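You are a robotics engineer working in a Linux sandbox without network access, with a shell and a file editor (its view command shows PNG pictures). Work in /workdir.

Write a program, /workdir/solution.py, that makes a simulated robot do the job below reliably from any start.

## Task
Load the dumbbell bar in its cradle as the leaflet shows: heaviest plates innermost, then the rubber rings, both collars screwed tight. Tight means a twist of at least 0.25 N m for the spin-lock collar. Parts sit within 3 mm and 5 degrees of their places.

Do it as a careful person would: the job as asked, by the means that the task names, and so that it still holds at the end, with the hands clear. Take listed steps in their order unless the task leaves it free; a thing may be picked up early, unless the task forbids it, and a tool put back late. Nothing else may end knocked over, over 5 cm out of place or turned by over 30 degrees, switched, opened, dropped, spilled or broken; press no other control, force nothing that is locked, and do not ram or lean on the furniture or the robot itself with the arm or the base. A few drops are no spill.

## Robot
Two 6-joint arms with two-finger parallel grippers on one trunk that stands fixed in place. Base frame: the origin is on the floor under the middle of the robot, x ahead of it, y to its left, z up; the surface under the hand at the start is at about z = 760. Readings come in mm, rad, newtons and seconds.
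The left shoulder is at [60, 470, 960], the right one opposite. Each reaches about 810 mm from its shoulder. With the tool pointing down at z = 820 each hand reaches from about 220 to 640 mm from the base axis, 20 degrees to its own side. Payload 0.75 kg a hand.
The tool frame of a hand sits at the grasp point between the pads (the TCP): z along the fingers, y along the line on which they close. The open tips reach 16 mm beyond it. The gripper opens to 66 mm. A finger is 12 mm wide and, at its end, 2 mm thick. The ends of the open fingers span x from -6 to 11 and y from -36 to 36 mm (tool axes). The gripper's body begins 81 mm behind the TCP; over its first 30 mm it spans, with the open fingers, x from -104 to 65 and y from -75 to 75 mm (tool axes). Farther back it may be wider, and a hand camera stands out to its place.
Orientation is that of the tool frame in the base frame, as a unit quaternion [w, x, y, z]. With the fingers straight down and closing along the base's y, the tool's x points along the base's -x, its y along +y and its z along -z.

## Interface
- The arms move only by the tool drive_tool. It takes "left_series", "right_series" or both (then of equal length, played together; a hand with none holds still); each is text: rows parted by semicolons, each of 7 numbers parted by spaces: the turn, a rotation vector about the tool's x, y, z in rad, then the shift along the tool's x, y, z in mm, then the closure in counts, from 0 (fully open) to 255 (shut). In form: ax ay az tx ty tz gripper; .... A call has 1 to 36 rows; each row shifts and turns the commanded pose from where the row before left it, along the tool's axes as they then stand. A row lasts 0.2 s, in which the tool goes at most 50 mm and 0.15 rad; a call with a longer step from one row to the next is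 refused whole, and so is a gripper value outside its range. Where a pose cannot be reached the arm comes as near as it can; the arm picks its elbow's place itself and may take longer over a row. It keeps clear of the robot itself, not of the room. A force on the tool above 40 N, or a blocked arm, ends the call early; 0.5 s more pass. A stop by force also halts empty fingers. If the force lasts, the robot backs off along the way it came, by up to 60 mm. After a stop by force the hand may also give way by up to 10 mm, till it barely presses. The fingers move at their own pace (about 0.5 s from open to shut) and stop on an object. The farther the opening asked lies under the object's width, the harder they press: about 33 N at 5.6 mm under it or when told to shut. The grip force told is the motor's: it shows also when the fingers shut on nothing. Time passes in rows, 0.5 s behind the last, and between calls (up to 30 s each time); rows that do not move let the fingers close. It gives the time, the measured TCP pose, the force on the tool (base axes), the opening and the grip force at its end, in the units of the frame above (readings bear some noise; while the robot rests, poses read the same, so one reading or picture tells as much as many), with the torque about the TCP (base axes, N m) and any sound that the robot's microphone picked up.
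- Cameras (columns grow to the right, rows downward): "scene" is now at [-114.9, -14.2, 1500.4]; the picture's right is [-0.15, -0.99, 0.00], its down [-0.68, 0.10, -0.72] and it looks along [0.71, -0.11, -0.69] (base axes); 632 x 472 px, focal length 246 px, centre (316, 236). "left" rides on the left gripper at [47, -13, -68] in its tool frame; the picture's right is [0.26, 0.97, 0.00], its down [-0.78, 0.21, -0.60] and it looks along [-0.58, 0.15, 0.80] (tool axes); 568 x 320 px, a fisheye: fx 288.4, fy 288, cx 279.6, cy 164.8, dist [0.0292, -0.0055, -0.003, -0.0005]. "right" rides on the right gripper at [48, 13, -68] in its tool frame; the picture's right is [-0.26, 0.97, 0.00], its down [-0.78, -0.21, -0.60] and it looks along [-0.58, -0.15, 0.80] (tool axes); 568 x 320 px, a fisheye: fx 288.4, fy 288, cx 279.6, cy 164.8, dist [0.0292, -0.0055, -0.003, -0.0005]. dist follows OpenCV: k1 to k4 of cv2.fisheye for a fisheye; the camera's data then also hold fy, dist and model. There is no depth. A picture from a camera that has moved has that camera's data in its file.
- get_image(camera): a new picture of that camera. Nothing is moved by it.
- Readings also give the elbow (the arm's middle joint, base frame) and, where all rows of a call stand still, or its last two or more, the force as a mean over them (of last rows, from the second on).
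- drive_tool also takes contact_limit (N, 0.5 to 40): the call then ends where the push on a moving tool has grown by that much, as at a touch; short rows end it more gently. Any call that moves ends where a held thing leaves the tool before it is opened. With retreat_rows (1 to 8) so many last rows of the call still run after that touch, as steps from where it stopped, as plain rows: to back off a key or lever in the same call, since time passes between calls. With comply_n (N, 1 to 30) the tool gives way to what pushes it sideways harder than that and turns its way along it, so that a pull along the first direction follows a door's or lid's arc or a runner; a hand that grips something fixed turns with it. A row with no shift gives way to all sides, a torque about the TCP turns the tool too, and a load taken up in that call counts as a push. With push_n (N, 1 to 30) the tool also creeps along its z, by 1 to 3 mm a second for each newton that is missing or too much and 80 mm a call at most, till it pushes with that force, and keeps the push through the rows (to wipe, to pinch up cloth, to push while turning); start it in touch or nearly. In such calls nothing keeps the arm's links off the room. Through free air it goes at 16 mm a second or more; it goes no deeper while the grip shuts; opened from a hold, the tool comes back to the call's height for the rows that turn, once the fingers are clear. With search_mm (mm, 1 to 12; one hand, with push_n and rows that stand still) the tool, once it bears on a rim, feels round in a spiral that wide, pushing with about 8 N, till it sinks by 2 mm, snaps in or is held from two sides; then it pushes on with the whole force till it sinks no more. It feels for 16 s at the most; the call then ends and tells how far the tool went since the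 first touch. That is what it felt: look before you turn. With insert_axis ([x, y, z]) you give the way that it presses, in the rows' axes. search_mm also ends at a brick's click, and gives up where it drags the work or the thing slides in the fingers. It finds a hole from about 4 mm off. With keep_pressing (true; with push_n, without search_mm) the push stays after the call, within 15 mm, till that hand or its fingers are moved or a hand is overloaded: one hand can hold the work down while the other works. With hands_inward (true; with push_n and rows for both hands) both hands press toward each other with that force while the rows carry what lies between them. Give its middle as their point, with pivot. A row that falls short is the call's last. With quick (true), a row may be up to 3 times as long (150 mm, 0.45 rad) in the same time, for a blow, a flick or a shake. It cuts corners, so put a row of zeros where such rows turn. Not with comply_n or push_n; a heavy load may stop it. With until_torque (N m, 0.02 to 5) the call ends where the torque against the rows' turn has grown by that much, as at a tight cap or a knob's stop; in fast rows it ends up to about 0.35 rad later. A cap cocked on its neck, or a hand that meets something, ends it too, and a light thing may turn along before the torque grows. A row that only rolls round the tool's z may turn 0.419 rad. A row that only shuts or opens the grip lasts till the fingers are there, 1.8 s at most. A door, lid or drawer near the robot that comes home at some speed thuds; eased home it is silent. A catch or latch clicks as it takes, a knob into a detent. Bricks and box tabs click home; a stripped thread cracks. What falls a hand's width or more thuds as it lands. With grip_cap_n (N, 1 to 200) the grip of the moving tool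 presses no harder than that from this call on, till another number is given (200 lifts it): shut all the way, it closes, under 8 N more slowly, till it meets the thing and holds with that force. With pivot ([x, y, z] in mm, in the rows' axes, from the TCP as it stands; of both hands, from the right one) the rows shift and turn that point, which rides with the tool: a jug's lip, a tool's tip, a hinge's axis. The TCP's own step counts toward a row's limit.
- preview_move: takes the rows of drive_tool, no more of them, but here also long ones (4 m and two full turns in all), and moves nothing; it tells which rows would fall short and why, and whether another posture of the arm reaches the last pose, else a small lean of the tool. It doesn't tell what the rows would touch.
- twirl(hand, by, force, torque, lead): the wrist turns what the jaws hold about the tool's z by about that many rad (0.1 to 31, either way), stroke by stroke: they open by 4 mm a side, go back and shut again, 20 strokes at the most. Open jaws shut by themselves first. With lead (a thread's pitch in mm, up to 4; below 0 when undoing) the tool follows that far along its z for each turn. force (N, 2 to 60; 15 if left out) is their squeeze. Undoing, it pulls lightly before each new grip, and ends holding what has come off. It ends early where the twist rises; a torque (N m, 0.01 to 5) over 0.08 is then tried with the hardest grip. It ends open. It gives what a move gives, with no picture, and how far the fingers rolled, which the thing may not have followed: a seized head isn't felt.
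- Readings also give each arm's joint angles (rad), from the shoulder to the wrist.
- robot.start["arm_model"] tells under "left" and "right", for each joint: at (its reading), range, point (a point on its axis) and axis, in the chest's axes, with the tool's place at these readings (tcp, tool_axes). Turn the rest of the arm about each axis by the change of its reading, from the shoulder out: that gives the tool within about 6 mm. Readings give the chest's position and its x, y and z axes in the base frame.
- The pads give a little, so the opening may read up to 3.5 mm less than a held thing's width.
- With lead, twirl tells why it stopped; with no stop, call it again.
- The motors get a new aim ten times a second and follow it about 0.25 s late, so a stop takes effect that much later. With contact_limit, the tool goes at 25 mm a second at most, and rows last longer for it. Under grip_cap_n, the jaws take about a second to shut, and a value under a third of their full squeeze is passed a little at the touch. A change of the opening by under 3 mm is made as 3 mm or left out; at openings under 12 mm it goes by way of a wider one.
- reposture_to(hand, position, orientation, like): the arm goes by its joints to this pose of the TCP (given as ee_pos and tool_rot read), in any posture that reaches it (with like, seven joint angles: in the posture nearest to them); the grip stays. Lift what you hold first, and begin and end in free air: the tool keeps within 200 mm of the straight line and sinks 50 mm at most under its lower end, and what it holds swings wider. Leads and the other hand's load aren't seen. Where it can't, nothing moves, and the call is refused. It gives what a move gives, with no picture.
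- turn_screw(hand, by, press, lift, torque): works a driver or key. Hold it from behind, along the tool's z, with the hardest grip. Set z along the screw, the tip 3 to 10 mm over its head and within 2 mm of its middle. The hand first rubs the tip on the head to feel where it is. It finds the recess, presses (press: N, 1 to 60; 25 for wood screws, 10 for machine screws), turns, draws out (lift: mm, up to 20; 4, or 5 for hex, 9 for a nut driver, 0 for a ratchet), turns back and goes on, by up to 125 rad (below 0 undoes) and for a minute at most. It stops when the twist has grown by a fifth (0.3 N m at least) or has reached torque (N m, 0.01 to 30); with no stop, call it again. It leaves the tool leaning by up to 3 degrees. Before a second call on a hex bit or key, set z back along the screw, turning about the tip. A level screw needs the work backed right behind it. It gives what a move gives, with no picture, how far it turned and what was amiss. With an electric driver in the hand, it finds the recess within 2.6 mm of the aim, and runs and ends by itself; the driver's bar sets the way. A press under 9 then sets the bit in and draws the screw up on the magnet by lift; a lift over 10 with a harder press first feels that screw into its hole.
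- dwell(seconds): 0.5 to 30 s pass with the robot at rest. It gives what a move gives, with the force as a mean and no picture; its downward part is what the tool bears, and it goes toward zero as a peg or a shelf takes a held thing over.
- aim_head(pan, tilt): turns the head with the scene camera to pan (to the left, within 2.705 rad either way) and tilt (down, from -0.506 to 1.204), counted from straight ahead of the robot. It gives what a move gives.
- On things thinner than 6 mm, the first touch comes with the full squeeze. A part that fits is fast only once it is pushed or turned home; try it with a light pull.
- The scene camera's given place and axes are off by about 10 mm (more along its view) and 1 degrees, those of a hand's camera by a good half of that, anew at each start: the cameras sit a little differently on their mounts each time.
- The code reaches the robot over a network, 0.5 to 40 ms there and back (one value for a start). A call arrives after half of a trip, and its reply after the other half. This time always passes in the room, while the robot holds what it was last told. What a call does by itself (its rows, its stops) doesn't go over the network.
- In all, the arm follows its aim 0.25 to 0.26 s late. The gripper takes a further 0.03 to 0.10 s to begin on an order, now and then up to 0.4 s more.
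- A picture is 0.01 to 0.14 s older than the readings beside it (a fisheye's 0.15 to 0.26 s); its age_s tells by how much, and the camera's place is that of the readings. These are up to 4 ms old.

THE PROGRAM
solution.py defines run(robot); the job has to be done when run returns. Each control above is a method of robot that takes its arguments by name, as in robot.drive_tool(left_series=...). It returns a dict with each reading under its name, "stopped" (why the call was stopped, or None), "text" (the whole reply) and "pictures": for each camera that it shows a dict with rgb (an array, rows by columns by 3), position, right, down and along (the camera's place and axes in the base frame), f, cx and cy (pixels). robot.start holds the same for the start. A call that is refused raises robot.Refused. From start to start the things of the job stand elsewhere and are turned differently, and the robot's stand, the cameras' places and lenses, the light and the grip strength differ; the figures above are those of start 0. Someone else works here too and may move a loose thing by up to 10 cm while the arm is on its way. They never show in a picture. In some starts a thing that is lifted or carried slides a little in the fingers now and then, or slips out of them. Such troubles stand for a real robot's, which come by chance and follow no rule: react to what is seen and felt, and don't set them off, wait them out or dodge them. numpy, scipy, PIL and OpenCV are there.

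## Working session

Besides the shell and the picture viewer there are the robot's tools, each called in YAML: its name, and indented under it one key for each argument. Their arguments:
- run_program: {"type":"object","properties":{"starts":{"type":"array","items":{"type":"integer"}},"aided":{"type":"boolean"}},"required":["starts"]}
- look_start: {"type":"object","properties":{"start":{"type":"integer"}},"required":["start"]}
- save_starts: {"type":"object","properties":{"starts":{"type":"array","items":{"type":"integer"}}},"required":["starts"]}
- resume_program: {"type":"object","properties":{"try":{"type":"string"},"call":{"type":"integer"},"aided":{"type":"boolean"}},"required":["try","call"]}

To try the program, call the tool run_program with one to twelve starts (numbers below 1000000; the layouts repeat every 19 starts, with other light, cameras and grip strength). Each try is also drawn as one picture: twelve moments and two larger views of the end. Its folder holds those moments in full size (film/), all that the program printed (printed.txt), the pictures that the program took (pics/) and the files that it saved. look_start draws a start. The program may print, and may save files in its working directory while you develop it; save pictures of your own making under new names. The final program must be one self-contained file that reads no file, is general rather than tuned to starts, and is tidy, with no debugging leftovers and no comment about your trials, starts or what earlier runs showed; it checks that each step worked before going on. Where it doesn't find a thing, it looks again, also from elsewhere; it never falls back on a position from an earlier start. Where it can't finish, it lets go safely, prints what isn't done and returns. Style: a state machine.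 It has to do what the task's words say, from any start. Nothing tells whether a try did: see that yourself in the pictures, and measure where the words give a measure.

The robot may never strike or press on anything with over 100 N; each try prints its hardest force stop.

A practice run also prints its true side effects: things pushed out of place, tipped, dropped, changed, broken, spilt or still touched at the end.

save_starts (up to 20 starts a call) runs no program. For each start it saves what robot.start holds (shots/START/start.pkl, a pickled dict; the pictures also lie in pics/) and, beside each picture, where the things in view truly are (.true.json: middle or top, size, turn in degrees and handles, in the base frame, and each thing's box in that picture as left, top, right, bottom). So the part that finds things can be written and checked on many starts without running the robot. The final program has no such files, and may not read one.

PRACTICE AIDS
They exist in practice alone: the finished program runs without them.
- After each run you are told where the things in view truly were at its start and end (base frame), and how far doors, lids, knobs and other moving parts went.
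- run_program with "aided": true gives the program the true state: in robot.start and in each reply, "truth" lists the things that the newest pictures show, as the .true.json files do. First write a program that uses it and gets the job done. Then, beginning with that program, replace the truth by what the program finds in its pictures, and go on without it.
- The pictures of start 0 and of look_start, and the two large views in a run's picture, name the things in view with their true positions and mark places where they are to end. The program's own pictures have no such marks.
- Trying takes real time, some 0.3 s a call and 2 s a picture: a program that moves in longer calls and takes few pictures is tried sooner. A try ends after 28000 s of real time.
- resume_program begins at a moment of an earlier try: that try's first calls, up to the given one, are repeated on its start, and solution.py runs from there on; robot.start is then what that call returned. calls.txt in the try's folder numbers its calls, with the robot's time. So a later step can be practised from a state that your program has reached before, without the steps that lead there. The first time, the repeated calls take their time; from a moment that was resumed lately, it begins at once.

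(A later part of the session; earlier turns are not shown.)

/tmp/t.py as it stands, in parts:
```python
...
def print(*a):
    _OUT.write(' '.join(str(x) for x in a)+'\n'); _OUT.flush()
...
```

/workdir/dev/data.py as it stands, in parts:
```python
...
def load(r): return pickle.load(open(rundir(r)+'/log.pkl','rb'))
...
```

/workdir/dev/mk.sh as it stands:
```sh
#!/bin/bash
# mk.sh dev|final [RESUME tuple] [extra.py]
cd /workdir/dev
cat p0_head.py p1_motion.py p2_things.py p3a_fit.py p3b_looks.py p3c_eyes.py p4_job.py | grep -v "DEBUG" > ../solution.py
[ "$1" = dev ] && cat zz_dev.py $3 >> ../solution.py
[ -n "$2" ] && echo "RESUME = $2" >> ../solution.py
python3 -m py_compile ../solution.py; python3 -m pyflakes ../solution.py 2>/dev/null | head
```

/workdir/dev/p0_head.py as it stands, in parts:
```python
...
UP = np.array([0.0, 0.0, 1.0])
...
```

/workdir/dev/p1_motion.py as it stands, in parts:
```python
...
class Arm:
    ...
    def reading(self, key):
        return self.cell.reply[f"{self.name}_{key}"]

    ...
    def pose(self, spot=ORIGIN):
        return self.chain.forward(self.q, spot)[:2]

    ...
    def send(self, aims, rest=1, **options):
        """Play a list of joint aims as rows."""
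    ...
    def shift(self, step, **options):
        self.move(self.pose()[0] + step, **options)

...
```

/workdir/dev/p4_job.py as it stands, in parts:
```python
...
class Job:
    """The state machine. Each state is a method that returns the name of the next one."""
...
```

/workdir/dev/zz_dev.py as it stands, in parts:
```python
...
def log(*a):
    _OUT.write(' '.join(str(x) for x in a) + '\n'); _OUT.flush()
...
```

```bash
cd /workdir && cat > dev/tr.sh <<'E'
#!/bin/bash
# tr.sh run [context]  -> lines before each trouble
for d in "$@"; do echo "#### $d"; grep -v "      press" runs/$d/out.txt | grep -B${B:-3} '^!!' | cut -c1-${W:-220}; done
E
chmod +x dev/tr.sh; B=4 dev/tr.sh 017_start2 017_start13; B=1 dev/tr.sh 017_start11
```

```text
#### 017_start2
   bar #223 moved [-0.9  0.   0.5] err [ 4.4 -3.  -0.2] ax [ -4.1 -56.8   1. ] slack [1.4] true [2.] | 0.84/208 met0.93 red0.76 rib0.74 thr0.83
== call 225 t=283 real=380 thread right 0.75 kg plate
== call 243 t=299 real=411 push right 0.75 kg plate
   bar #246 moved [-6.7  4.1 -2.5] err [-2.3  1.2 -2.7] ax [ -0.8 -57.    0.9] slack [-1.4 25.2] true [ 2. 27.] | 0.92/251 blu0.95 met0.85 red0.90
!! stopped 256 stopped in row 1 (right hand): the force on the tool passed its limit at 40 N (the readings are from after the stop); the commanded pose is now the measured one
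!! TROUBLE the right arm was stopped: stopped in row 1 (right hand): the force on the tool passed its limit at 40 N (the readings are from after the stop); the commanded pose is now the measured one | part [523, -75, 849
--
== call 609 t=757 real=1091 aim right rubber ring
   held #610 w=4.3 [ 3.7  0.  29.8] n [-0.3 -0.  -0.5] err [ 4.2 -3.3 -0.5] | 0.63/126 bla0.64 met0.58
   bar #610 moved [4.4 0.7 2.1] err [ 4.6 -4.5 -0.8] ax [ -4.  -56.9   0.5] slack [0.9 1.6 1.4 1.3] true [1. 1. 1. 1.] | 0.81/259 gre0.94 met0.85 rib0.45 thr0.71 yel0.91
   held #612 w=4.3 [ 3.8  0.  29.4] n [ 0.   0.  -0.2] err [ 4.3 -2.8  0.6] | 0.60/126 bla0.64 met0.53
!! TROUBLE the rubber ring has slid in the fingers | part [519, -152, 851] y29 t90 bar [524, 19, 850] y-91 t0 cradle [524, 19, 812] y-91 t0 holder [358, -180, 797] y-90 t0
--
   find #691 moved [-7.7  3.7 -7.5] err [-2.9  5.5 -3.7] n [-7.9 56.4 -2.7] | 0.50/139 chr0.50 met0.40 ; 0.57/132 chr0.57 ; 0.22/107 chr0.22 ; 0.17/132 chr0.17
   find #693 moved [  5.4 -25.3   8.1] err [  2.6 -19.7   4.4] n [-0.9 56.7 -6. ] | 0.58/132 chr0.58 ; 0.70/57 chr0.57 met0.86 ; 0.21/102 chr0.21 ; 0.15/132 chr0.15
== call 693 t=858 real=1245 grasp left collar
   refine #695 NONE | 0.32/146 chr0.29 met0.47
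!! TROUBLE the left collar is no longer where it was | part [343, 284, 796] y-86 t90 bar [524, 19, 850] y-92 t0 cradle [524, 19, 812] y-91 t0 holder [350, 215, 797] y-87 t0
--
      roll #881 120 w=52.6 twist=0.04 lag=-3 F=[0.4, 1.8, -4.3] | part [528, 153, 850] y178 t90 bar [524, 18, 850] y-92 t0 cradle [524, 19, 812] y-91 t0 holder [350, 215, 797] y-87 t0
      roll #892 120 w=54.2 twist=0.06 lag=-1 F=[-4.8, 3.5, 2.4] | part [528, 152, 850] y-2 t90 bar [524, 18, 850] y-92 t0 cradle [524, 19, 812] y-91 t0 holder [350, 215, 797] y-87 t0
      roll #903 120 w=52.6 twist=0.09 lag=-8 F=[-0.8, -0.8, -0.4] | part [528, 152, 850] y-2 t90 bar [524, 18, 850] y-92 t0 cradle [524, 19, 812] y-91 t0 holder [350, 215, 797] y-87 t0
   bar #911 moved [ 0.1 -0.2 -0.1] err [-4.3 -0.8 -2.7] ax [ 3.  56.9  1.7] slack [-0.3  0.4  0.7  0.8 -0.8  3.8] true [1.  1.  1.  1.  0.6 4.1] | 0.79/496 bla0.52 blu0.93 chr0.34 gre0.96 met0.93 red0.91 yel0.94
!! TROUBLE the collar does not show on the bar | part [528, 152, 850] y-2 t90 bar [524, 18, 850] y-92 t0 cradle [524, 19, 812] y-91 t0 holder [350, 215, 797] y-87 t0
#### 017_start13
   find #501 moved [-15.5   3.4  -0.4] err [-14.   12.7  -0.9] n [ 1.2 57.  -0.2] | 0.79/86 bla0.91 met0.67 ; 0.39/86 bla0.09 met0.56
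== call 501 t=617 real=985 grasp left rubber ring
   refine #503 moved [ 8.8  5.8 -1.6] err [-5.2 18.5 -2.5] n [-3.3 56.9  0.8] | 0.77/102 bla0.76 met0.74
   refine #506 moved [ 1.7 -0.6  0.3] err [-3.5 17.9 -2.2] n [-3.4 56.9  1.7] | 0.71/123 bla0.83 met0.53
!! TROUBLE the fingers missed the rubber ring | part [294, 87, 794] y-91 t81 bar [476, -80, 850] y-90 t0 cradle [475, -80, 812] y-90 t0 holder [297, 113, 797] y-91 t0
--
== call 521 t=642 real=1010 find left rubber ring
   find #523 moved [ -9.  -10.1  -0.5] err [-13.5  10.8  -2.7] n [ 1.4 56.9  3. ] | 0.80/86 bla0.77 met0.77 ; 0.42/86 bla0.23 met0.51
== call 523 t=647 real=1014 grasp left rubber ring
   refine #525 NONE | 0.60/103 bla0.46 met0.70
!! TROUBLE the left rubber ring is no longer where it was | part [294, 87, 794] y-91 t81 bar [476, -80, 850] y-90 t0 cradle [475, -80, 812] y-90 t0 holder [297, 113, 797] y-91 t0
--
== call 666 t=830 real=1272 sight_bar left collar
   bar #668 moved [-9.9 -4.9  1.4] err [-2.   2.3  6.7] ax [ 1.1 57.  -1.9] slack [2.1 2.4 2.3 2.  1.6 9.9] true [ 1.   1.   1.   1.   1.5 10. ] | 0.85/629 bla0.71 blu0.88 chr0.55 gre0.93 met0.93 red0.90 yel0.95
== call 668 t=832 real=1276 take_collar left collar
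   bar #672 NONE moved [16.3  6.4 -4.4] err [-2.   2.3  6.7] ax [ 1.1 57.  -1.9] slack [2.1 2.4 2.3 2.  1.6 9.9] true [ 1.   1.   1.   1.   1.5 10. ] | 0.43/540 blu0.61 chr0.30 gre0.15 met0.33 red0.82 yel0.30
!! TROUBLE the left end of the bar is not where it was | part [476, 60, 850] y179 t90 bar [475, -80, 850] y-90 t0 cradle [475, -80, 812] y-90 t0 holder [297, 113, 797] y-91 t0
--
== call 680 t=853 real=1295 sight_bar left collar
   bar #682 moved [-4.  19.2  5. ] err [-0.9  0.7  5.6] ax [ 1.1 56.9 -2.2] slack [ 2.2  2.4  2.3  2.1  1.6 10.1] true [ 1.   1.   1.   1.   1.5 10. ] | 0.82/649 bla0.74 blu0.89 chr0.47 gre0.94 met0.88 red0.86 yel0.96
== call 682 t=857 real=1300 take_collar left collar
   bar #687 NONE moved [11.6  8.3 -5.3] err [-0.9  0.7  5.6] ax [ 1.1 56.9 -2.2] slack [ 2.2  2.4  2.3  2.1  1.6 10.1] true [ 1.   1.   1.   1.   1.5 10. ] | 0.45/547 blu0.55 chr0.40 gre0.14 met0.39 red0.80 yel0.34
!! TROUBLE the left end of the bar is not where it was | part [476, 60, 850] y179 t90 bar [475, -80, 850] y-90 t0 cradle [475, -80, 812] y-90 t0 holder [297, 113, 797] y-91 t0
--
== call 695 t=879 real=1320 sight_bar left collar
   bar #697 moved [-9.5 21.   6.3] err [0.8 0.1 7.3] ax [ 0.9 56.9 -2.6] slack [ 2.2  2.5  2.4  2.2  1.6 10.2] true [ 1.   1.   1.   1.   1.5 10. ] | 0.84/627 bla0.71 blu0.92 chr0.52 gre0.94 met0.93 red0.90 yel0.95
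== call 697 t=883 real=1326 take_collar left collar
   bar #701 NONE moved [14.8  9.6 -4. ] err [0.8 0.1 7.3] ax [ 0.9 56.9 -2.6] slack [ 2.2  2.5  2.4  2.2  1.6 10.2] true [ 1.   1.   1.   1.   1.5 10. ] | 0.44/583 blu0.64 chr0.18 gre0.19 met0.35 red0.80 yel0.35
!! TROUBLE the left end of the bar is not where it was | part [476, 60, 850] y179 t90 bar [475, -80, 850] y-90 t0 cradle [475, -80, 812] y-90 t0 holder [297, 113, 797] y-91 t0
--
== call 709 t=904 real=1344 sight_bar left collar
   bar #711 moved [-1.4 16.5  2.7] err [-1.4 -0.4  3.3] ax [ 1.1 56.9 -3.7] slack [1.7 1.6 1.5 1.4 1.1 7.3] true [ 1.   1.   1.   1.   1.5 10. ] | 0.82/646 bla0.71 blu0.96 chr0.41 gre0.94 met0.89 red0.94 yel0.92
== call 711 t=908 real=1350 take_collar left collar
   bar #715 NONE moved [16.7 -0.8  1.1] err [-1.4 -0.4  3.3] ax [ 1.1 56.9 -3.7] slack [1.7 1.6 1.5 1.4 1.1 7.3] true [ 1.   1.   1.   1.   1.5 10. ] | 0.33/586 blu0.40 chr0.28 gre0.19 met0.35 red0.48 yel0.18
!! TROUBLE the left end of the bar is not where it was | part [476, 60, 850] y179 t90 bar [475, -80, 850] y-90 t0 cradle [475, -80, 812] y-90 t0 holder [297, 113, 797] y-91 t0
--
== call 723 t=929 real=1369 sight_bar left collar
   bar #725 moved [-4.9 20.1  5.3] err [-0.3  0.9  5.8] ax [ 1.  56.9 -2.3] slack [ 2.3  2.5  2.4  2.1  1.6 10. ] true [ 1.   1.   1.   1.   1.5 10. ] | 0.83/640 bla0.73 blu0.92 chr0.48 gre0.94 met0.90 red0.86 yel0.96
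== call 725 t=933 real=1374 take_collar left collar
   bar #730 NONE moved [14.5 -6.9  6.5] err [-0.3  0.9  5.8] ax [ 1.  56.9 -2.3] slack [ 2.3  2.5  2.4  2.1  1.6 10. ] true [ 1.   1.   1.   1.   1.5 10. ] | 0.35/558 bla0.00 blu0.50 chr0.30 gre0.11 met0.38 red0.43 yel0.
!! TROUBLE the left end of the bar is not where it was | part [476, 60, 850] y179 t90 bar [475, -80, 850] y-90 t0 cradle [475, -80, 812] y-90 t0 holder [297, 113, 797] y-91 t0
--
== call 738 t=954 real=1393 sight_bar left collar
   bar #740 moved [-4.1 19.5  6.1] err [0.1 0.5 6.5] ax [ 0.9 56.9 -2.5] slack [ 2.2  2.5  2.3  2.   1.5 10.3] true [ 1.   1.   1.   1.   1.5 10. ] | 0.84/648 bla0.69 blu0.91 chr0.51 gre0.94 met0.92 red0.94 yel0.96
== call 740 t=958 real=1398 take_collar left collar
   bar #744 NONE moved [11.5  7.5 -3.7] err [0.1 0.5 6.5] ax [ 0.9 56.9 -2.5] slack [ 2.2  2.5  2.3  2.   1.5 10.3] true [ 1.   1.   1.   1.   1.5 10. ] | 0.44/541 blu0.59 chr0.33 gre0.10 met0.41 red0.80 yel0.31
!! TROUBLE the left end of the bar is not where it was | part [476, 60, 850] y179 t90 bar [475, -80, 850] y-90 t0 cradle [475, -80, 812] y-90 t0 holder [297, 113, 797] y-91 t0
--
== call 752 t=979 real=1417 sight_bar left collar
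   bar #754 moved [-5.3 19.1  3. ] err [-1.4  0.4  3.3] ax [ 1.4 56.9 -3.3] slack [1.9 1.9 1.8 1.7 1.3 7.4] true [ 1.   1.   1.   1.   1.5 10. ] | 0.81/635 bla0.68 blu0.92 chr0.40 gre0.94 met0.89 red0.92 yel0.95
== call 754 t=983 real=1423 take_collar left collar
   bar #758 NONE moved [17.  -2.2  3.1] err [-1.4  0.4  3.3] ax [ 1.4 56.9 -3.3] slack [1.9 1.9 1.8 1.7 1.3 7.4] true [ 1.   1.   1.   1.   1.5 10. ] | 0.32/591 blu0.43 chr0.25 gre0.12 met0.35 red0.45 yel0.19
!! TROUBLE the left end of the bar is not where it was | part [476, 60, 850] y179 t90 bar [475, -80, 850] y-90 t0 cradle [475, -80, 812] y-90 t0 holder [297, 113, 797] y-91 t0
#### 017_start11
== call 66 t=82 real=96 sight_bar right 1 kg plate
!! TROUBLE the right arm cannot reach [483. -24. 955.] | part [305, -53, 833] y170 t90 bar [475, 170, 850] y-90 t0 holder [308, 370, 797] y-90 t0
--
== call 69 t=84 real=101 sight_bar right 1 kg plate
!! TROUBLE the right arm cannot reach [485. -22. 955.] | part [305, -53, 833] y170 t90 bar [475, 170, 850] y-90 t0 holder [308, 370, 797] y-90 t0
--
== call 200 t=244 real=341 sight_bar right 0.75 kg plate
!! TROUBLE the right arm cannot reach [471. -26. 950.] | part [305, 84, 826] y130 t90 bar [474, 170, 850] y-90 t0 holder [308, 370, 797] y-90 t0
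--
== call 203 t=246 real=345 sight_bar right 0.75 kg plate
!! TROUBLE the right arm cannot reach [487. -21. 954.] | part [305, 84, 826] y130 t90 bar [474, 170, 850] y-90 t0 holder [308, 370, 797] y-90 t0
--
== call 219 t=270 real=374 carry right 0.75 kg plate
!! stopped 221 stopped in row 7 (right hand): the force on the tool passed its limit at 40 N (the readings are from after the stop); the commanded pose is now the measured one
!! TROUBLE the right arm was stopped: stopped in row 7 (right hand): the force on the tool passed its limit at 40 N (the readings are from after the stop); the commanded pose is now the measured one | part [308, 8, 893] 
--
== call 257 t=308 real=447 carry right 0.75 kg plate
!! stopped 259 stopped in row 6 (right hand): the force on the tool passed its limit at 40 N (the readings are from after the stop); the commanded pose is now the measured one
!! TROUBLE the right arm was stopped: stopped in row 6 (right hand): the force on the tool passed its limit at 40 N (the readings are from after the stop); the commanded pose is now the measured one | part [303, 24, 877]
--
== call 259 t=312 real=455 carry right 0.75 kg plate
!! stopped 261 stopped in row 3 (right hand): the force on the tool passed its limit at 40 N (the readings are from after the stop); the commanded pose is now the measured one
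!! TROUBLE the right arm was stopped: stopped in row 3 (right hand): the force on the tool passed its limit at 40 N (the readings are from after the stop); the commanded pose is now the measured one | part [303, 12, 892]
--
== call 261 t=314 real=460 carry right 0.75 kg plate
!! stopped 263 stopped in row 3 (right hand): the force on the tool passed its limit at 40 N (the readings are from after the stop); the commanded pose is now the measured one
!! TROUBLE the right arm was stopped: stopped in row 3 (right hand): the force on the tool passed its limit at 40 N (the readings are from after the stop); the commanded pose is now the measured one | part [300, -2, 886]
--
== call 263 t=316 real=464 put_back right 0.75 kg plate
!! TROUBLE the right arm cannot reach [305.  71. 924.] | part [300, -4, 918] y-112 t67 bar [474, 170, 850] y-90 t0 cradle [475, 170, 812] y-90 t0 holder [308, -31, 797] y-90 t0
--
== call 264 t=317 real=465 put_back right 0.75 kg plate
!! TROUBLE the right arm cannot reach [305.  71. 924.] | part [300, -4, 918] y-112 t67 bar [474, 170, 850] y-90 t0 cradle [475, 170, 812] y-90 t0 holder [308, -31, 797] y-90 t0
```

```bash
cd /workdir && cat dev/data.py dev/vz.py dev/sheet.py; ls runs/017_start0 runs/017_start0/pics | head -30
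```

```text
import glob,pickle,os,cv2
def rundir(r): return glob.glob(f'/workdir/runs/{r}*')[0]
def load(r): return pickle.load(open(rundir(r)+'/log.pkl','rb'))
def pics(r):
    d=rundir(r); f=sorted((x for x in glob.glob(d+'/pics/*.png') if not os.path.basename(x).startswith('000_')),key=lambda x:int(os.path.basename(x).split('_')[0]))
    L=[e for e in load(r) if e['name']=='get_image']
    if len(f)!=len(L): print('count mismatch',len(f),len(L)); f=f[-len(L):] if len(f)>len(L) else f
    for e,x in zip(L,f): e['file']=x; e['cam']=e['args']['camera']; e['run']=r
    return L[:len(f)]
def picture(e):
    p=dict(e['rep']['pic']); p['rgb']=cv2.imread(e['file'])[:,:,::-1].copy(); return p
import sys,os; sys.path.insert(0,'/workdir/dev')
from data import *
from scipy.ndimage import gaussian_filter1d, maximum_filter1d, correlate1d
DEBUG=[]
def log(*a): pass
for f in ('p0_head','p1_motion','p2_things','p3a_fit','p3b_looks','p3c_eyes'):
    if os.path.exists(f'/workdir/dev/{f}.py'): exec(compile(open(f'/workdir/dev/{f}.py').read(),f+'.py','exec'))
np.set_printoptions(precision=1,suppress=True,linewidth=220)
def tool_pose(read,h): return np.array(read[h+'_ee_pos']), Rotation.from_quat(np.roll(read[h+'_tool_rot'],-1)).as_matrix()
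def overlay(view,pts,text='',sc=1.0,flip=True,crop=None):
    im=cv2.resize(view.rgb[:,:,::-1].astype(np.uint8),None,fx=sc,fy=sc,interpolation=cv2.INTER_CUBIC if sc>=1 else cv2.INTER_AREA)
    for P in pts:
        for p in (P+0.5)*sc-0.5:
            x,y=int(round(p[0])),int(round(p[1]))
            if 0<=x<im.shape[1] and 0<=y<im.shape[0]: im[y,x]=(255,0,255); im[y,max(x-1,0)]=(255,255,0)
    if flip: im=im[::-1,::-1].copy()
    if crop: im=im[int(crop[1]*sc):int(crop[3]*sc),int(crop[0]*sc):int(crop[2]*sc)].copy()
    cv2.putText(im,text,(3,12),0,0.4,(0,255,255),1); return im
def sheet(ims,cols,name='a'):
    ims=list(ims)
    while len(ims)%cols: ims.append(np.zeros_like(ims[0]))
    cv2.imwrite(f'/workdir/view/{name}.png',np.vstack([np.hstack(ims[i:i+cols]) for i in range(0,len(ims),cols)]))
_P,CAL=pickle.load(open('/workdir/dev/fing.pkl','rb'))
KIND={k.name:k for k in ORDER}
def startno(r): return int(rundir(r).split('start')[1])
def hview(e):
    v=View(picture(e)); h=e['cam']; p,R=tool_pose(e['rep']['read'],h); w=e['rep']['read'][h+'_grip_width']; c=CAL[(startno(e['run']),h)]
    Rot=rotation(R@c[3:]); v.axes=v.axes@Rot; v.origin=v.origin-Rot.T@R@c[:3]; v.p,v.R,v.w=p,R,w
    v.fingers=[Solid(p+c@R.T) for sec in (FINGER_END,FINGER_ROOT) for c in finger_corners(sec,w)]
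    v.block(v.fingers); v.tcp,v.tool=p,R
    return v
def tkind(e):
    for k in ORDER:
        if e['tag'].endswith(' '+k.name): return k
def truth_part(e,k,p):
    name={RING:'rubber ring',COLLAR:'spin-lock collar'}.get(k,'change plate')
    c=[t for t in e['rep']['truth'] if t['name']==name and abs(t['size'][0]-2*k.radius)<2]
    return np.array(min(c,key=lambda t:norm(t['centre']-p))['centre']) if c else None
def truth_bar(e):
    b=[t for t in e['rep']['truth'] if t['name']=='dumbbell bar']
    if not b: return None
    b=b[0]; a=np.radians(b['yaw']); u=np.array([np.cos(a),np.sin(a),0]); u*=np.sign(u[1])*(1 if e['cam']=='left' else -1)
    B=np.array(b['centre']); loaded={}
    for k in ORDER:
        c=truth_part(e,k,B+u*110)
        if c is not None and norm(across(c-B,u))<4 and 0<(c-B)@u<150: loaded[k]=(c-B)@u
    return B+u*BAR_HALF,u,loaded
RUNS=['012','014_start0','014_start2','014_start11','014_start13']
def select(rx,runs=RUNS):
    import re
    return [e for r in runs for e in pics(r) if e['cam']!='scene' and re.search(rx,e['cam']+' '+e['tag'])]
def with_G(keys,x,fn):
    old={k:G[k] for k in keys}
    for k,d in zip(keys,x): G[k]=old[k]+d
    try: return fn()
    finally: G.update(old)
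def show(v,f,text='',sc=1.5,box=None,P=None,hits=None):
    P=np.vstack(DEBUG) if P is None else P; hits=f.hits if hits is None else hits
    im=overlay(v,[P[hits]],'',sc=sc,flip=False)
    for p in P[~hits]: cv2.circle(im,tuple(((p+.5)*sc-.5).round().astype(int)),1,(255,255,255),-1)
    if v.lens is not None: im=im[::-1,::-1]
    if box: im=im[:,int(box[0]*sc):int(box[1]*sc)]
    im=im.copy(); cv2.putText(im,text,(3,12),0,0.45,(0,255,255),1); return im
#!/usr/bin/env python3
"""sheet.py RUN regex cols scale [first last (call numbers)] -> view/a.png ; regex on 'cam tag'"""
import sys,cv2,numpy as np,re
sys.path.insert(0,'/workdir/dev')
from data import pics
run,rx,cols,sc=sys.argv[1],sys.argv[2],int(sys.argv[3]),float(sys.argv[4])
a,b=(int(sys.argv[5]),int(sys.argv[6])) if len(sys.argv)>5 else (0,1e9)
ims=[]
for r in run.split(','):
  for e in pics(r):
    if not(a<=e['n']<=b and re.search(rx,e['cam']+' '+e['tag'])): continue
    im=cv2.imread(e['file'])
    im=im[::-1,::-1].copy() if e['cam']!='scene' else im[60:380,32:600].copy()
    im=cv2.resize(im,None,fx=sc,fy=sc,interpolation=cv2.INTER_CUBIC if sc>1 else cv2.INTER_AREA)
    cv2.putText(im,f"{r} {e['n']} {e['cam'][0]} {e['tag']}",(4,14),0,0.45,(0,255,255),1); ims.append(im)
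print(len(ims))
while len(ims)%cols: ims.append(np.zeros_like(ims[0]))
cv2.imwrite('/workdir/view/a.png',np.vstack([np.hstack(ims[i:i+cols]) for i in range(0,len(ims),cols)]))
runs/017_start0:
calls.txt
film
film.png
log.pkl
mounts.pkl
out.txt
pics
printed.txt
snaps.pkl
solution.py

runs/017_start0/pics:
000_left.json
000_left.png
000_right.json
000_right.png
000_scene.json
000_scene.png
004_left.json
004_left.png
007_left.json
007_left.png
009_left.json
009_left.png
014_right.json
014_right.png
016_right.json
016_right.png
019_right.json
```

```bash
cd /workdir && grep -v "      press" runs/017_start13/out.txt | grep -E "refine|held|^== .*(grasp|find)" | cut -c1-150 | grep -A4 "grasp left" | grep -v "^--" | head -50; python3 dev/sheet.py 017_start13 'left (find|grasp|lift) rubber' 3 0.9 490 540
```

```text
== call 24 t=32 real=36 grasp left 1 kg plate
   refine #26 moved [ 8.  10.2 -2.6] err [-1.6 20.  -8.5] n [-1.6 57.   1.3] | 0.72/135 met0.69 red0.72
   refine #29 moved [3.5 0.  2.5] err [ 1.9 20.1 -6. ] n [-2.7 56.9  2.6] | 0.82/161 met0.32 red0.98
   held #34 w=10.0 [18.6  0.  38.1] n [ 0.2 -0.  -0.1] err [ 0.8 15.5 -5.2] | 0.80/168 met0.91 red0.75
   held #39 w=10.0 [18.7  0.  38. ] n [ 0.1 -0.  -0.1] err [ 0.3 13.1 -5.5] | 0.81/168 met0.86 red0.78
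== call 127 t=162 real=198 grasp left 0.75 kg plate
   refine #129 moved [ 8.   8.2 -4.6] err [  0.8  18.2 -10.4] n [-1.2 57.   1.8] | 0.84/133 blu0.78 met0.88
   refine #132 moved [2.3 1.  1.6] err [ 3.1 19.1 -8.8] n [-2.9 56.8  3.7] | 0.88/161 blu0.89 met0.80
   held #137 w=10.0 [15.9 -0.  34.4] n [-0.1 -0.  -0.1] err [ 1.8 14.4 -8.1] | 0.80/163 blu0.77 met0.84
   held #142 w=10.0 [15.6  0.1 34.8] n [ 0.2 -0.  -0.1] err [ 1.3 13.  -6.5] | 0.81/163 blu0.76 met0.89
== call 264 t=322 real=469 grasp left 0.5 kg plate
   refine #266 moved [ 8.7 14.8  1.8] err [-2.1 20.4 -5.6] n [-2.2 56.9  1.5] | 0.81/126 met0.81 yel0.79
   refine #269 moved [ 3.1 -0.2 -0.7] err [ 1.  20.2 -6.3] n [-4.7 56.7  2.7] | 0.84/150 met0.77 yel0.84
   held #273 w=10.0 [ 8.2 -0.1 31.6] n [ 0.2 -0.  -0.1] err [ 0.1 17.3 -4.2] | 0.75/159 met0.83 yel0.70
   held #278 w=10.0 [ 7.9  0.  31.8] n [-0.1  0.  -0. ] err [ 1.2 13.5 -5.8] | 0.71/159 met0.83 yel0.64
== call 398 t=484 real=781 grasp left 0.25 kg plate
   refine #400 moved [10.2  8.4 -2.4] err [ 0.1 19.  -8.3] n [-1.9 56.9  2.1] | 0.76/120 gre0.77 met0.72
   refine #403 moved [ 3.3 -1.6  0.5] err [ 3.4 17.4 -7.7] n [-1.9 56.9  1.8] | 0.75/152 gre0.77 met0.67
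   held #407 w=10.0 [ 3.3  0.3 32.8] n [ 0.3 -0.  -0.5] err [ 3.6 16.9 -6.7] | 0.69/152 gre0.66 met0.71
   held #412 w=10.0 [ 3.4  0.4 32.7] n [ 0.1 -0.  -0.3] err [ 1.6 13.6 -6.3] | 0.70/153 gre0.62 met0.80
== call 501 t=617 real=985 grasp left rubber ring
   refine #503 moved [ 8.8  5.8 -1.6] err [-5.2 18.5 -2.5] n [-3.3 56.9  0.8] | 0.77/102 bla0.76 met0.74
   refine #506 moved [ 1.7 -0.6  0.3] err [-3.5 17.9 -2.2] n [-3.4 56.9  1.7] | 0.71/123 bla0.83 met0.53
== call 521 t=642 real=1010 find left rubber ring
== call 523 t=647 real=1014 grasp left rubber ring
   refine #525 NONE | 0.60/103 bla0.46 met0.70
== call 535 t=664 real=1032 find left rubber ring
== call 537 t=669 real=1036 grasp left rubber ring
   refine #539 moved [10.9  4.3 -4.1] err [-5.3 17.8 -4.5] n [-2.2 56.  10.6] | 0.73/103 bla0.75 met0.67
   refine #542 moved [ 2.4 -0.2  0.1] err [-2.8 17.6 -4.4] n [-2.2 55.7 11.8] | 0.71/122 bla0.83 met0.53
   held #546 w=4.4 [-0.2 -0.9 35.2] n [ 0.5 -0.   2. ] err [-0.1 17.3 -6.5] | 0.58/124 bla0.62 met0.51
   held #550 w=4.4 [-0.5 -0.8 35.8] n [ 0.2 -0.   0.3] err [ 0.4 14.1 -6.7] | 0.58/124 bla0.63 met0.49
== call 633 t=795 real=1214 grasp left collar
   refine #635 moved [11.3  7.4 -1.3] err [4.1 4.3 5.9] n [-1.2 57.  -1. ] | 0.62/140 chr0.59 met0.73
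   refine #637 moved [ 3.4  2.5 -2.2] err [7.5 6.8 3.7] n [-1.8 57.  -1.3] | 0.66/145 chr0.63 met0.80
   held #643 w=50.0 [-5.  -0.1  2.9] n [ 0.3 -0.6  0.6] err [6.7 6.8 3.8] | 0.85/128 chr0.83 met0.88
   held #648 w=50.0 [-5.  -0.1  2.8] n [0.2 0.  0.3] err [5.7 7.1 5.2] | 0.86/128 chr0.85 met0.83
7
```

View /workdir/view/a.png

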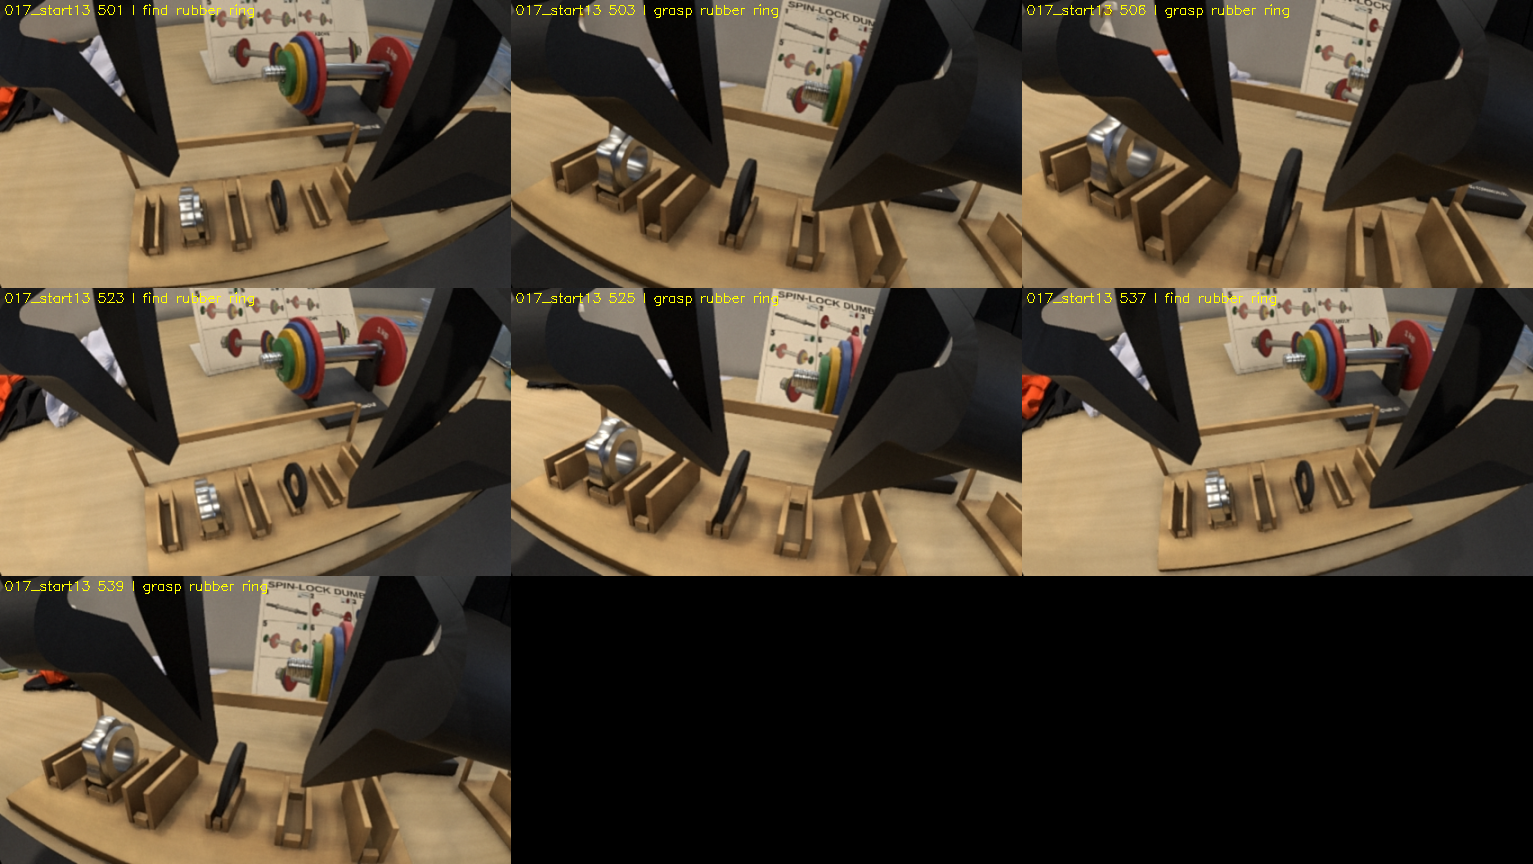

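```bash
cd /workdir && grep -v "      press" runs/017_start11/out.txt | cut -c1-200 | sed -n '/call 206/,/call 222/p' | head -20; cat > dev/jl.py <<'E'
import sys; sys.path.insert(0,'/workdir/dev')
from data import *
import numpy as np
np.set_printoptions(precision=3,suppress=True,linewidth=220)
r,h,a,b=sys.argv[1],sys.argv[2],int(sys.argv[3]),int(sys.argv[4])
for e in load(r):
    p=e['rep']
    if a<=e['n']<=b and h+'_ee_pos' in p:
        q=np.array(p[h+'_joint angles'])[[0,1,3,4,5,6]]
        print(e['n'],e['tag'][:8],p[h+'_ee_pos'],q,p[h+'_ft_force'],p[h+'_moment'],p[h+'_grip_width'],'STOP' if p.get('stopped') else '')
E
python3 dev/jl.py 017_start11 right 208 226; echo; python3 dev/jl.py 017_start11 right 76 100
```

```text
== call 206 t=250 real=351 sight_bar right 0.75 kg plate
   bar #208 moved [-7.2 -4.  -0.4] err [ 4.6  5.  -1.2] ax [ -1.8 -56.9   1.9] slack [4.] true [0.] | 0.73/379 bla0.74 met0.62 red0.91 rib0.58 thr0.68
== call 208 t=256 real=357 find right 0.75 kg plate
   find #210 moved [ 2.6 -5.4  5.1] err [6.3 1.9 4.3] n [ -1.6 -57.    0.1] | 0.80/130 blu0.81 met0.74
== call 210 t=260 real=361 grasp right 0.75 kg plate
   refine #212 moved [-2.2  4.3  2.5] err [4.  6.2 6.8] n [ -1.1 -57.   -1.3] | 0.87/129 blu0.84 met0.88
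   refine #215 moved [-2.5  0.7 -2.3] err [1.5 7.  4.5] n [ -0.5 -57.   -1.1] | 0.78/141 blu0.79 met0.70
== call 217 t=268 real=369 lift right 0.75 kg plate
   held #219 w=9.9 [16.4 -0.2 32.7] n [-0.   0.  -0.1] err [0.3 6.4 4.4] | 0.77/157 blu0.77 met0.71
== call 219 t=270 real=374 carry right 0.75 kg plate
!! stopped 221 stopped in row 7 (right hand): the force on the tool passed its limit at 40 N (the readings are from after the stop); the commanded pose is now the measured one
!! TROUBLE the right arm was stopped: stopped in row 7 (right hand): the force on the tool passed its limit at 40 N (the readings are from after the stop); the commanded pose is now the measured one |
== call 221 t=274 real=382 recover right 0.75 kg plate
== call 221 t=274 real=382 put_back right 0.75 kg plate
== call 244 t=295 real=426 find right 0.75 kg plate
   find #246 moved [ 2.4 -4.2 -2.6] err [5.9 1.8 1.9] n [ -1.3 -57.   -0.1] | 0.83/132 blu0.81 met0.81
== call 246 t=297 real=429 grasp right 0.75 kg plate
   refine #248 moved [-1.4  4.2  3.5] err [4.6 6.  5.4] n [ -1.  -57.   -1.4] | 0.87/126 blu0.82 met0.90
   refine #251 moved [-2.1 -2.2 -1.6] err [2.4 3.8 3.8] n [ -2.1 -56.9   1.3] | 0.90/140 blu0.92 met0.77
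== call 255 t=307 real=441 lift right 0.75 kg plate
209 find 0.7 [227.4, 54.8, 960.5] [ 1.309  0.642  0.953 -0.133  1.431  0.881] [-3.2, -11.1, -2.3] [0.17, 0.03, 0.02] 65.9 
211 grasp 0. [246.9, 105.6, 913.3] [ 1.445  1.     0.553 -0.602  1.536  1.489] [-2.1, -15.7, -1.4] [0.17, 0.03, 0.12] 37.9 
213 grasp 0. [269.0, 87.4, 905.1] [ 1.403  0.876  0.82  -0.613  1.375  1.532] [3.1, 16.4, -0.1] [-0.13, 0.11, -0.09] 37.9 
214 grasp 0. [300.7, 90.6, 876.5] [ 1.349  0.939  0.798 -0.62   1.302  1.515] [-3.5, -13.8, 1.1] [-0.17, -0.04, -0.13] 37.9 
216 grasp 0. [300.1, 90.9, 868.4] [ 1.349  0.944  0.813 -0.621  1.281  1.527] [-0.3, 3.0, 2.9] [-0.15, 0.06, -0.12] 37.9 
217 grasp 0. [299.8, 90.4, 865.6] [ 1.351  0.944  0.824 -0.623  1.274  1.525] [-0.9, 1.2, 3.8] [-0.07, 0.11, -0.07] 9.9 
218 lift 0.7 [299.9, 90.7, 888.4] [ 1.351  0.946  0.742 -0.611  1.358  1.475] [-1.1, -8.6, -10.1] [0.25, -0.11, 0.15] 9.9 
220 carry 0. [300.6, 90.9, 965.6] [ 1.351  0.955  0.469 -0.599  1.573  1.328] [-1.6, -10.4, -9.6] [0.17, -0.07, 0.07] 9.9 
221 carry 0. [308.1, 23.5, 930.2] [ 1.311  0.916  0.667 -0.607  1.73   1.325] [-2.8, -14.3, -3.5] [0.12, -0.07, 0.08] 9.9 STOP
222 put_back [309.3, 21.7, 956.3] [ 1.311  0.923  0.572 -0.63   1.808  1.272] [1.3, 1.2, -11.1] [0.26, 0.03, 0.11] 9.9 
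223 put_back [305.0, 94.1, 983.6] [ 1.328  0.946  0.408 -0.534  1.58   1.283] [1.0, 5.7, -4.8] [-0.18, -0.02, -0.11] 9.9 
224 put_back [302.8, 90.5, 915.4] [ 1.328  0.937  0.644 -0.534  1.435  1.381] [2.1, 8.4, -5.1] [-0.13, 0.15, -0.1] 9.9 
225 put_back [303.2, 90.3, 913.7] [ 1.328  0.937  0.653 -0.538  1.428  1.386] [2.9, 9.9, -6.0] [-0.11, 0.1, -0.08] 9.9 
226 put_back [302.8, 88.8, 907.0] [ 1.328  0.937  0.675 -0.539  1.414  1.396] [3.3, 15.4, -6.4] [-0.15, 0.1, -0.11] 9.9 

77 grasp 1  [240.6, -32.0, 928.6] [ 1.421  0.396  1.59  -0.663  1.159  1.714] [-1.2, -8.3, -1.1] [0.16, 0.09, 0.06] 37.9 
79 grasp 1  [265.9, -49.3, 918.0] [ 1.356  0.365  1.682 -0.696  1.059  1.703] [2.0, 9.1, -0.3] [-0.11, 0.01, -0.16] 37.9 
80 grasp 1  [299.3, -44.3, 888.1] [ 1.283  0.442  1.67  -0.731  0.953  1.702] [-1.3, -4.2, 0.8] [-0.13, 0.04, -0.15] 37.9 
82 grasp 1  [297.6, -46.5, 879.4] [ 1.288  0.452  1.686 -0.745  0.942  1.728] [0.5, 1.2, 2.0] [-0.17, 0.03, -0.15] 37.9 
83 grasp 1  [296.5, -46.3, 877.7] [ 1.288  0.456  1.684 -0.742  0.942  1.73 ] [1.3, 1.4, 3.5] [-0.09, 0.09, -0.14] 9.9 
84 lift 1 k [294.1, -42.0, 904.4] [ 1.309  0.457  1.585 -0.707  1.091  1.679] [-1.4, -3.7, -11.3] [0.44, -0.01, 0.23] 9.9 
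86 carry 1  [296.1, -39.5, 972.6] [ 1.311  0.459  1.342 -0.642  1.395  1.497] [-1.9, -7.1, -11.6] [0.19, -0.07, 0.13] 9.9 
87 carry 1  [471.7, -46.0, 979.9] [ 0.983  0.574  1.154 -0.654  1.075  1.204] [-6.7, -10.7, -10.3] [-0.17, 0.13, -0.14] 9.9 
88 carry 1  [466.0, -15.0, 975.0] [ 1.021  0.668  1.005 -0.641  1.136  1.185] [-8.0, -13.2, -12.2] [0.09, -0.06, 0.08] 9.9 
89 carry 1  [470.5, -14.0, 890.3] [ 1.018  0.761  1.127 -0.726  0.969  1.354] [0.8, 1.6, -6.1] [-0.13, 0.19, -0.15] 9.9 
91 aim 1 kg [462.1, 5.5, 897.8] [ 1.049  0.81   1.009 -0.7    1.052  1.325] [-6.2, -11.1, -9.0] [0.08, -0.03, 0.13] 9.9 
93 aim 1 kg [462.2, 19.8, 896.9] [ 1.059  0.859  0.918 -0.684  1.08   1.309] [-7.7, -14.3, -9.2] [0.11, -0.04, 0.13] 9.9 
94 aim 1 kg [463.6, 19.2, 896.0] [ 1.058  0.862  0.915 -0.684  1.08   1.306] [-7.9, -14.7, -8.8] [-0.01, 0.01, 0.03] 9.9 
96 thread 1 [466.3, 22.9, 895.7] [ 1.058  0.885  0.871 -0.679  1.098  1.3  ] [-7.5, -15.4, -9.9] [0.08, -0.04, 0.12] 9.9 
97 thread 1 [462.6, 27.5, 895.5] [ 1.066  0.894  0.857 -0.679  1.101  1.3  ] [-7.6, -14.5, -8.9] [0.11, -0.07, 0.09] 9.9 
98 thread 1 [462.8, 32.1, 895.7] [ 1.07   0.913  0.82  -0.674  1.117  1.286] [-5.0, -11.4, -9.2] [-0.16, 0.01, -0.04] 9.9 
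99 thread 1 [462.6, 35.3, 895.6] [ 1.072  0.923  0.801 -0.67   1.119  1.286] [-8.4, -16.2, -9.5] [0.07, -0.04, 0.11] 9.9 
100 thread 1 [462.6, 41.6, 895.9] [ 1.077  0.958  0.733 -0.661  1.15   1.269] [-8.0, -17.7, -9.3] [0.09, -0.14, 0.14] 9.9 
```

```bash
cd /workdir && python3 - <<'E'
import json,glob,numpy as np
for s in range(19):
    T=json.load(open(glob.glob(f'shots/{s}/**/*scene*.true.json',recursive=True)[0]))
    T=T if isinstance(T,list) else T.get('things',T)
    bar=[t for t in T if t['name']=='dumbbell bar']
    H=sorted([t for t in T if t['name']=='plate holder'],key=lambda t:-t['centre'][1])
    P=[t for t in T if t['name']=='change plate']
    out=[]
    for t in sorted(P,key=lambda t:-t['centre'][1]):
        c=np.array(t['centre']); side=1 if bar and c[1]>bar[0]['centre'][1] else -1
        m={128:1,113:.75,93:.5,68:.25}[int(round(t['size'][0]))]
        if m>=0.75: out.append(f"{'L' if side>0 else 'R'}{m}:{np.hypot(c[0]-60,c[1]-side*470):.0f}")
    print(s,[ (b['centre'],b['yaw']) for b in bar],[(h['centre'][:2],h['yaw']) for h in H],out)
E
```

```text
0 [([525.0, 20.0, 850.0], -90.0)] [([352.0, 212.0], -90.0), ([358.0, -180.0], -90.0)] ['L1:372', 'L0.75:472', 'R0.75:501', 'R1:398']
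1 [([475.0, 70.0, 850.0], -90.0)] [([298.0, 269.0], -92.0), ([308.0, -130.0], -90.0)] ['L1:296', 'L0.75:391', 'R0.75:517', 'R1:401']
2 [([525.0, 20.0, 850.0], -90.0)] [([350.0, 215.0], -87.0), ([358.0, -180.0], -90.0)] ['L1:368', 'L0.75:472', 'R0.75:501', 'R1:398']
3 [([525.0, 20.0, 850.0], -90.0)] [([358.0, 220.0], -90.0), ([358.0, -180.0], -90.0)] ['L1:372', 'L0.75:469', 'R0.75:501', 'R1:398']
4 [([525.0, 20.0, 850.0], -90.0)] [([358.0, 220.0], -90.0), ([358.0, -180.0], -90.0)] ['L1:372', 'L0.75:469', 'R0.75:501', 'R1:398']
5 [([475.0, 70.0, 850.0], -90.0)] [([308.0, 270.0], -90.0), ([308.0, -130.0], -90.0)] ['L1:302', 'L0.75:399', 'R0.75:517', 'R1:401']
6 [([475.0, 70.0, 850.0], -90.0)] [([308.0, 270.0], -90.0), ([302.0, -127.0], -87.0)] ['L1:302', 'L0.75:399', 'R0.75:514', 'R1:401']
7 [([475.0, 70.0, 850.0], -90.0)] [([303.0, 273.0], -88.0), ([308.0, -130.0], -90.0)] ['L1:296', 'L0.75:395', 'R0.75:517', 'R1:401']
8 [([475.0, 70.0, 850.0], -90.0)] [([308.0, 270.0], -90.0), ([304.0, -130.0], -90.0)] ['L1:302', 'L0.75:399', 'R0.75:515', 'R1:398']
9 [([525.0, 20.0, 850.0], -90.0)] [([358.0, 220.0], -90.0), ([354.0, -179.0], -90.0)] ['L1:372', 'L0.75:469', 'R0.75:500', 'R1:396']
10 [([525.0, 20.0, 850.0], -90.0)] [([358.0, 220.0], -90.0), ([358.0, -180.0], -90.0)] ['L1:372', 'L0.75:469', 'R0.75:501', 'R1:398']
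11 [] [] ['R1:897', 'R0.75:765', 'R0.75:607', 'R1:484']
12 [([475.0, 70.0, 850.0], -90.0)] [([298.0, 270.0], -88.0), ([303.0, -131.0], -88.0)] ['L1:293', 'L0.75:395', 'R0.75:510', 'R1:397']
13 [([475.0, -80.0, 850.0], -90.0)] [([297.0, 112.0], -91.0), ([308.0, -280.0], -90.0)] ['L1:409', 'L0.75:527', 'R0.75:391', 'R1:297']
14 [([475.0, -80.0, 850.0], -90.0)] [([308.0, 120.0], -90.0), ([308.0, -280.0], -90.0)] ['L1:409', 'L0.75:526', 'R0.75:391', 'R1:297']
15 [([525.0, 20.0, 850.0], -90.0)] [([352.0, 215.0], -92.0), ([349.0, -180.0], -92.0)] ['L1:371', 'L0.75:467', 'R0.75:499', 'R1:391']
16 [([525.0, 20.0, 850.0], -90.0)] [([358.0, 220.0], -90.0), ([358.0, -180.0], -90.0)] ['L1:372', 'L0.75:469', 'R0.75:501', 'R1:398']
17 [([525.0, -30.0, 850.0], -90.0)] [([358.0, 170.0], -90.0), ([350.0, -233.0], -91.0)] ['L1:405', 'L0.75:509', 'R0.75:456', 'R1:358']
18 [([475.0, 70.0, 850.0], -90.0)] [([305.0, 273.0], -91.0), ([293.0, -132.0], -89.0)] ['L1:299', 'L0.75:394', 'R0.75:507', 'R1:390']
```

```bash
cd /workdir && cat > dev/ex2.py <<'E'
def _ex(self):
    arm = self.arm
    np.set_printoptions(precision=3)
    arm.shift(UP * 60, pace=12)
    log('q', arm.q, 'aim', arm.aim, arm.reading('ft_force'))
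    for i in range(14):
        aim = arm.aim.copy(); aim[1] -= 0.012; aim[2] += 0.015
        arm.send([aim])
        log('q', arm.q, 'lag', (arm.aim - arm.q) * 1000, arm.reading('ft_force'), arm.pose()[0])
    for i in range(3):
        arm.send([arm.aim + np.array([0, -0.03, 0.05, 0, 0, 0]) * k for k in (1, 2, 3)])
        log('q', arm.q, 'lag', (arm.aim - arm.q) * 1000, arm.reading('ft_force'), arm.pose()[0])
Job.ex = _ex
Job.recover = lambda self: None
E
dev/mk.sh dev "('017_start11',219,'ex')" ex2.py
```

```text
(no output)
```

resume_program:
  try: "017_start11"
  call: 219
  aided: true

```text
start 11: the program ran to its end; ended at 276 s after 6 calls; force stops 1, the hardest at 40 N; side effects: db blue right is still touched; picture: runs/018_start11/film.png
truly, at the start (base frame, mm): change plate middle [305.0, 485.0, 815.0], turned 88.0 degrees; change plate middle [305.0, 393.0, 833.0], turned 87.0 degrees; rubber ring middle [305.0, 347.0, 794.0], turned 88.0 degrees; change plate middle [305.0, 301.0, 803.0], turned 88.0 degrees; change plate middle [305.0, 255.0, 825.0], turned 88.0 degrees; change plate middle [305.0, 85.0, 825.0], turned 172.0 degrees; rubber ring middle [305.0, 39.0, 794.0], turned 172.0 degrees; change plate middle [305.0, -7.0, 803.0], turned 172.0 degrees; change plate middle [305.0, -53.0, 833.0], turned 170.0 degrees; change plate middle [305.0, -145.0, 815.0], turned 172.0 degrees; spin-lock collar middle [305.0, 439.0, 796.0], turned -89.0 degrees; spin-lock collar middle [305.0, -99.0, 796.0], turned -91.0 degrees; teal t-shirt middle [348.0, -535.0, 790.0], its own corners (two of the hem, then the upper outer ends) [[271.0, -515.0, 762.0], [337.0, -564.0, 765.0], [336.0, -621.0, 761.0], [293.0,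 -446.0, 761.0]], the middle of its top edge [447.0, -560.0, 769.0], 18% lying open; table box right latch middle [593.0, -573.0, 879.0], turned to 148.0 degrees (shut 0.0, open 150.0); storage box middle [590.0, -400.0, 840.0], turned -89.0 degrees; table box left latch middle [587.0, -227.0, 879.0], turned to 148.0 degrees (shut 0.0, open 150.0)
truly, at the end (base frame, mm): change plate middle [305.0, 485.0, 816.0], turned 85.0 degrees; change plate middle [474.0, 251.0, 849.0], turned -180.0 degrees; rubber ring middle [305.0, 347.0, 794.0], turned 0.0 degrees; change plate middle [305.0, 301.0, 804.0], turned 16.0 degrees; change plate middle [474.0, 261.0, 849.0], turned 0.0 degrees; change plate middle [301.0, 73.0, 885.0], turned -105.0 degrees; rubber ring middle [305.0, 38.0, 794.0], turned -173.0 degrees; change plate middle [305.0, -8.0, 804.0], turned 176.0 degrees; change plate middle [475.0, 90.0, 849.0], turned 6.0 degrees; change plate middle [305.0, -146.0, 816.0], turned 176.0 degrees; spin-lock collar middle [305.0, 439.0, 796.0], turned -89.0 degrees; spin-lock collar middle [305.0, -100.0, 796.0], turned -90.0 degrees; plate holder middle [308.0, -31.0, 797.0], turned -90.0 degrees; dumbbell bar middle [474.0, 170.0, 850.0], turned -90.0 degrees; loading cradle middle [475.0, 170.0, 812.0], turned -90.0 degrees; plate holder middle [308.0, 370.0, 797.0], turned -90.0 degrees
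truly, parts that move: table box right latch turns from 0 (shut) to 150 (open) degrees: 148 at the start, 148 to 148 on the way, 148 at the end; table box left latch turns from 0 (shut) to 150 (open) degrees: 148 at the start, 148 to 148 on the way, 148 at the end
Trouble in ex: the right arm was stopped: stopped in row 2 (right hand): the force on the tool passed its limit at 40 N (the readings are from after the stop); the commanded pose is now the measured one
```

```bash
cd /workdir && cat runs/018_start11/out.txt | cut -c1-220; python3 - <<'E'
import sys; sys.path.insert(0,'/workdir/dev')
from data import *
L=load('018')
print(L[-1]['rep']['text'][:1500])
E
```

```text
== call 219 t=270 real=0 ex right 0.75 kg plate
q [ 1.351  0.95   0.535 -0.599  1.533  1.36 ] aim [ 1.351  0.908  0.524 -0.613  1.529  1.36 ] [-2.2, -11.6, -11.2]
q [ 1.351  0.95   0.538 -0.599  1.532  1.36 ] lag [  0.435 -53.923   0.973 -13.627  -2.789   0.474] [2.6, 12.0, -6.0] [300.501  90.202 947.294]
q [ 1.351  0.949  0.572 -0.599  1.524  1.365] lag [  0.605 -65.124 -18.583 -13.793   5.295  -4.526] [4.0, 18.6, -8.7] [299.799  86.9   936.902]
q [ 1.351  0.948  0.583 -0.599  1.526  1.365] lag [  0.616 -75.443 -14.612 -13.723   3.757  -4.526] [5.0, 17.5, -9.5] [299.403  85.011 934.397]
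q [ 1.351  0.947  0.604 -0.599  1.527  1.365] lag [  0.349 -86.68  -20.149 -13.643   1.867  -4.526] [4.2, 17.2, -12.7] [298.504  81.608 928.392]
!! stopped 225 stopped in row 2 (right hand): the force on the tool passed its limit at 40 N (the readings are from after the stop); the commanded pose is now the measured one
!! TROUBLE the right arm was stopped: stopped in row 2 (right hand): the force on the tool passed its limit at 40 N (the readings are from after the stop); the commanded pose is now the measured one | part [301, 73, 885]
== call 225 t=276 real=11 recover right 0.75 kg plate
== end call 225 real=11
time_s: 276.4
left_ee_pos: [299.1, 400.6, 1067.5]
left_tool_rot: [0.011, -0.002, 1.0, -0.003]
left_ft_force: [0.7, -0.1, -0.9]
left_moment: [0.0, 0.05, -0.05]
left_grip_width: 49.8
left_gripper_force: 0.0
left_joint angles: [0.283, -0.377, 0.0, 1.927, 0.0, 1.573, 0.286]
left_elbow: [7.0, 485.2, 1261.1]
right_ee_pos: [297.4, 81.2, 925.6]
right_tool_rot: [0.293, 0.003, 0.956, -0.035]
right_ft_force: [-0.8, -4.6, -5.5]
right_moment: [0.14, -0.14, 0.12]
right_grip_width: 9.9
right_gripper_force: 27.9
right_joint angles: [1.351, 0.949, 0.0, 0.607, -0.593, 1.529, 1.365]
right_elbow: [121.0, -198.1, 1086.0]
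right joints allow a turn about the tool's z of: [1.571, -4.363]
chest position: [0.1, 0.1, 960.0]
chest axes: [[1.0, 0.0, -0.0001], [0.0, 1.0, 0.0], [0.0001, 0.0, 1.0]]
head pan, tilt: [0.3, 0.798]
stops so far: 1, the hardest at 40 N
stopped in row 2 (right hand): the force on the tool passed its limit at 40 N (the readings are from after the stop); the commanded pose is now the measured one
```

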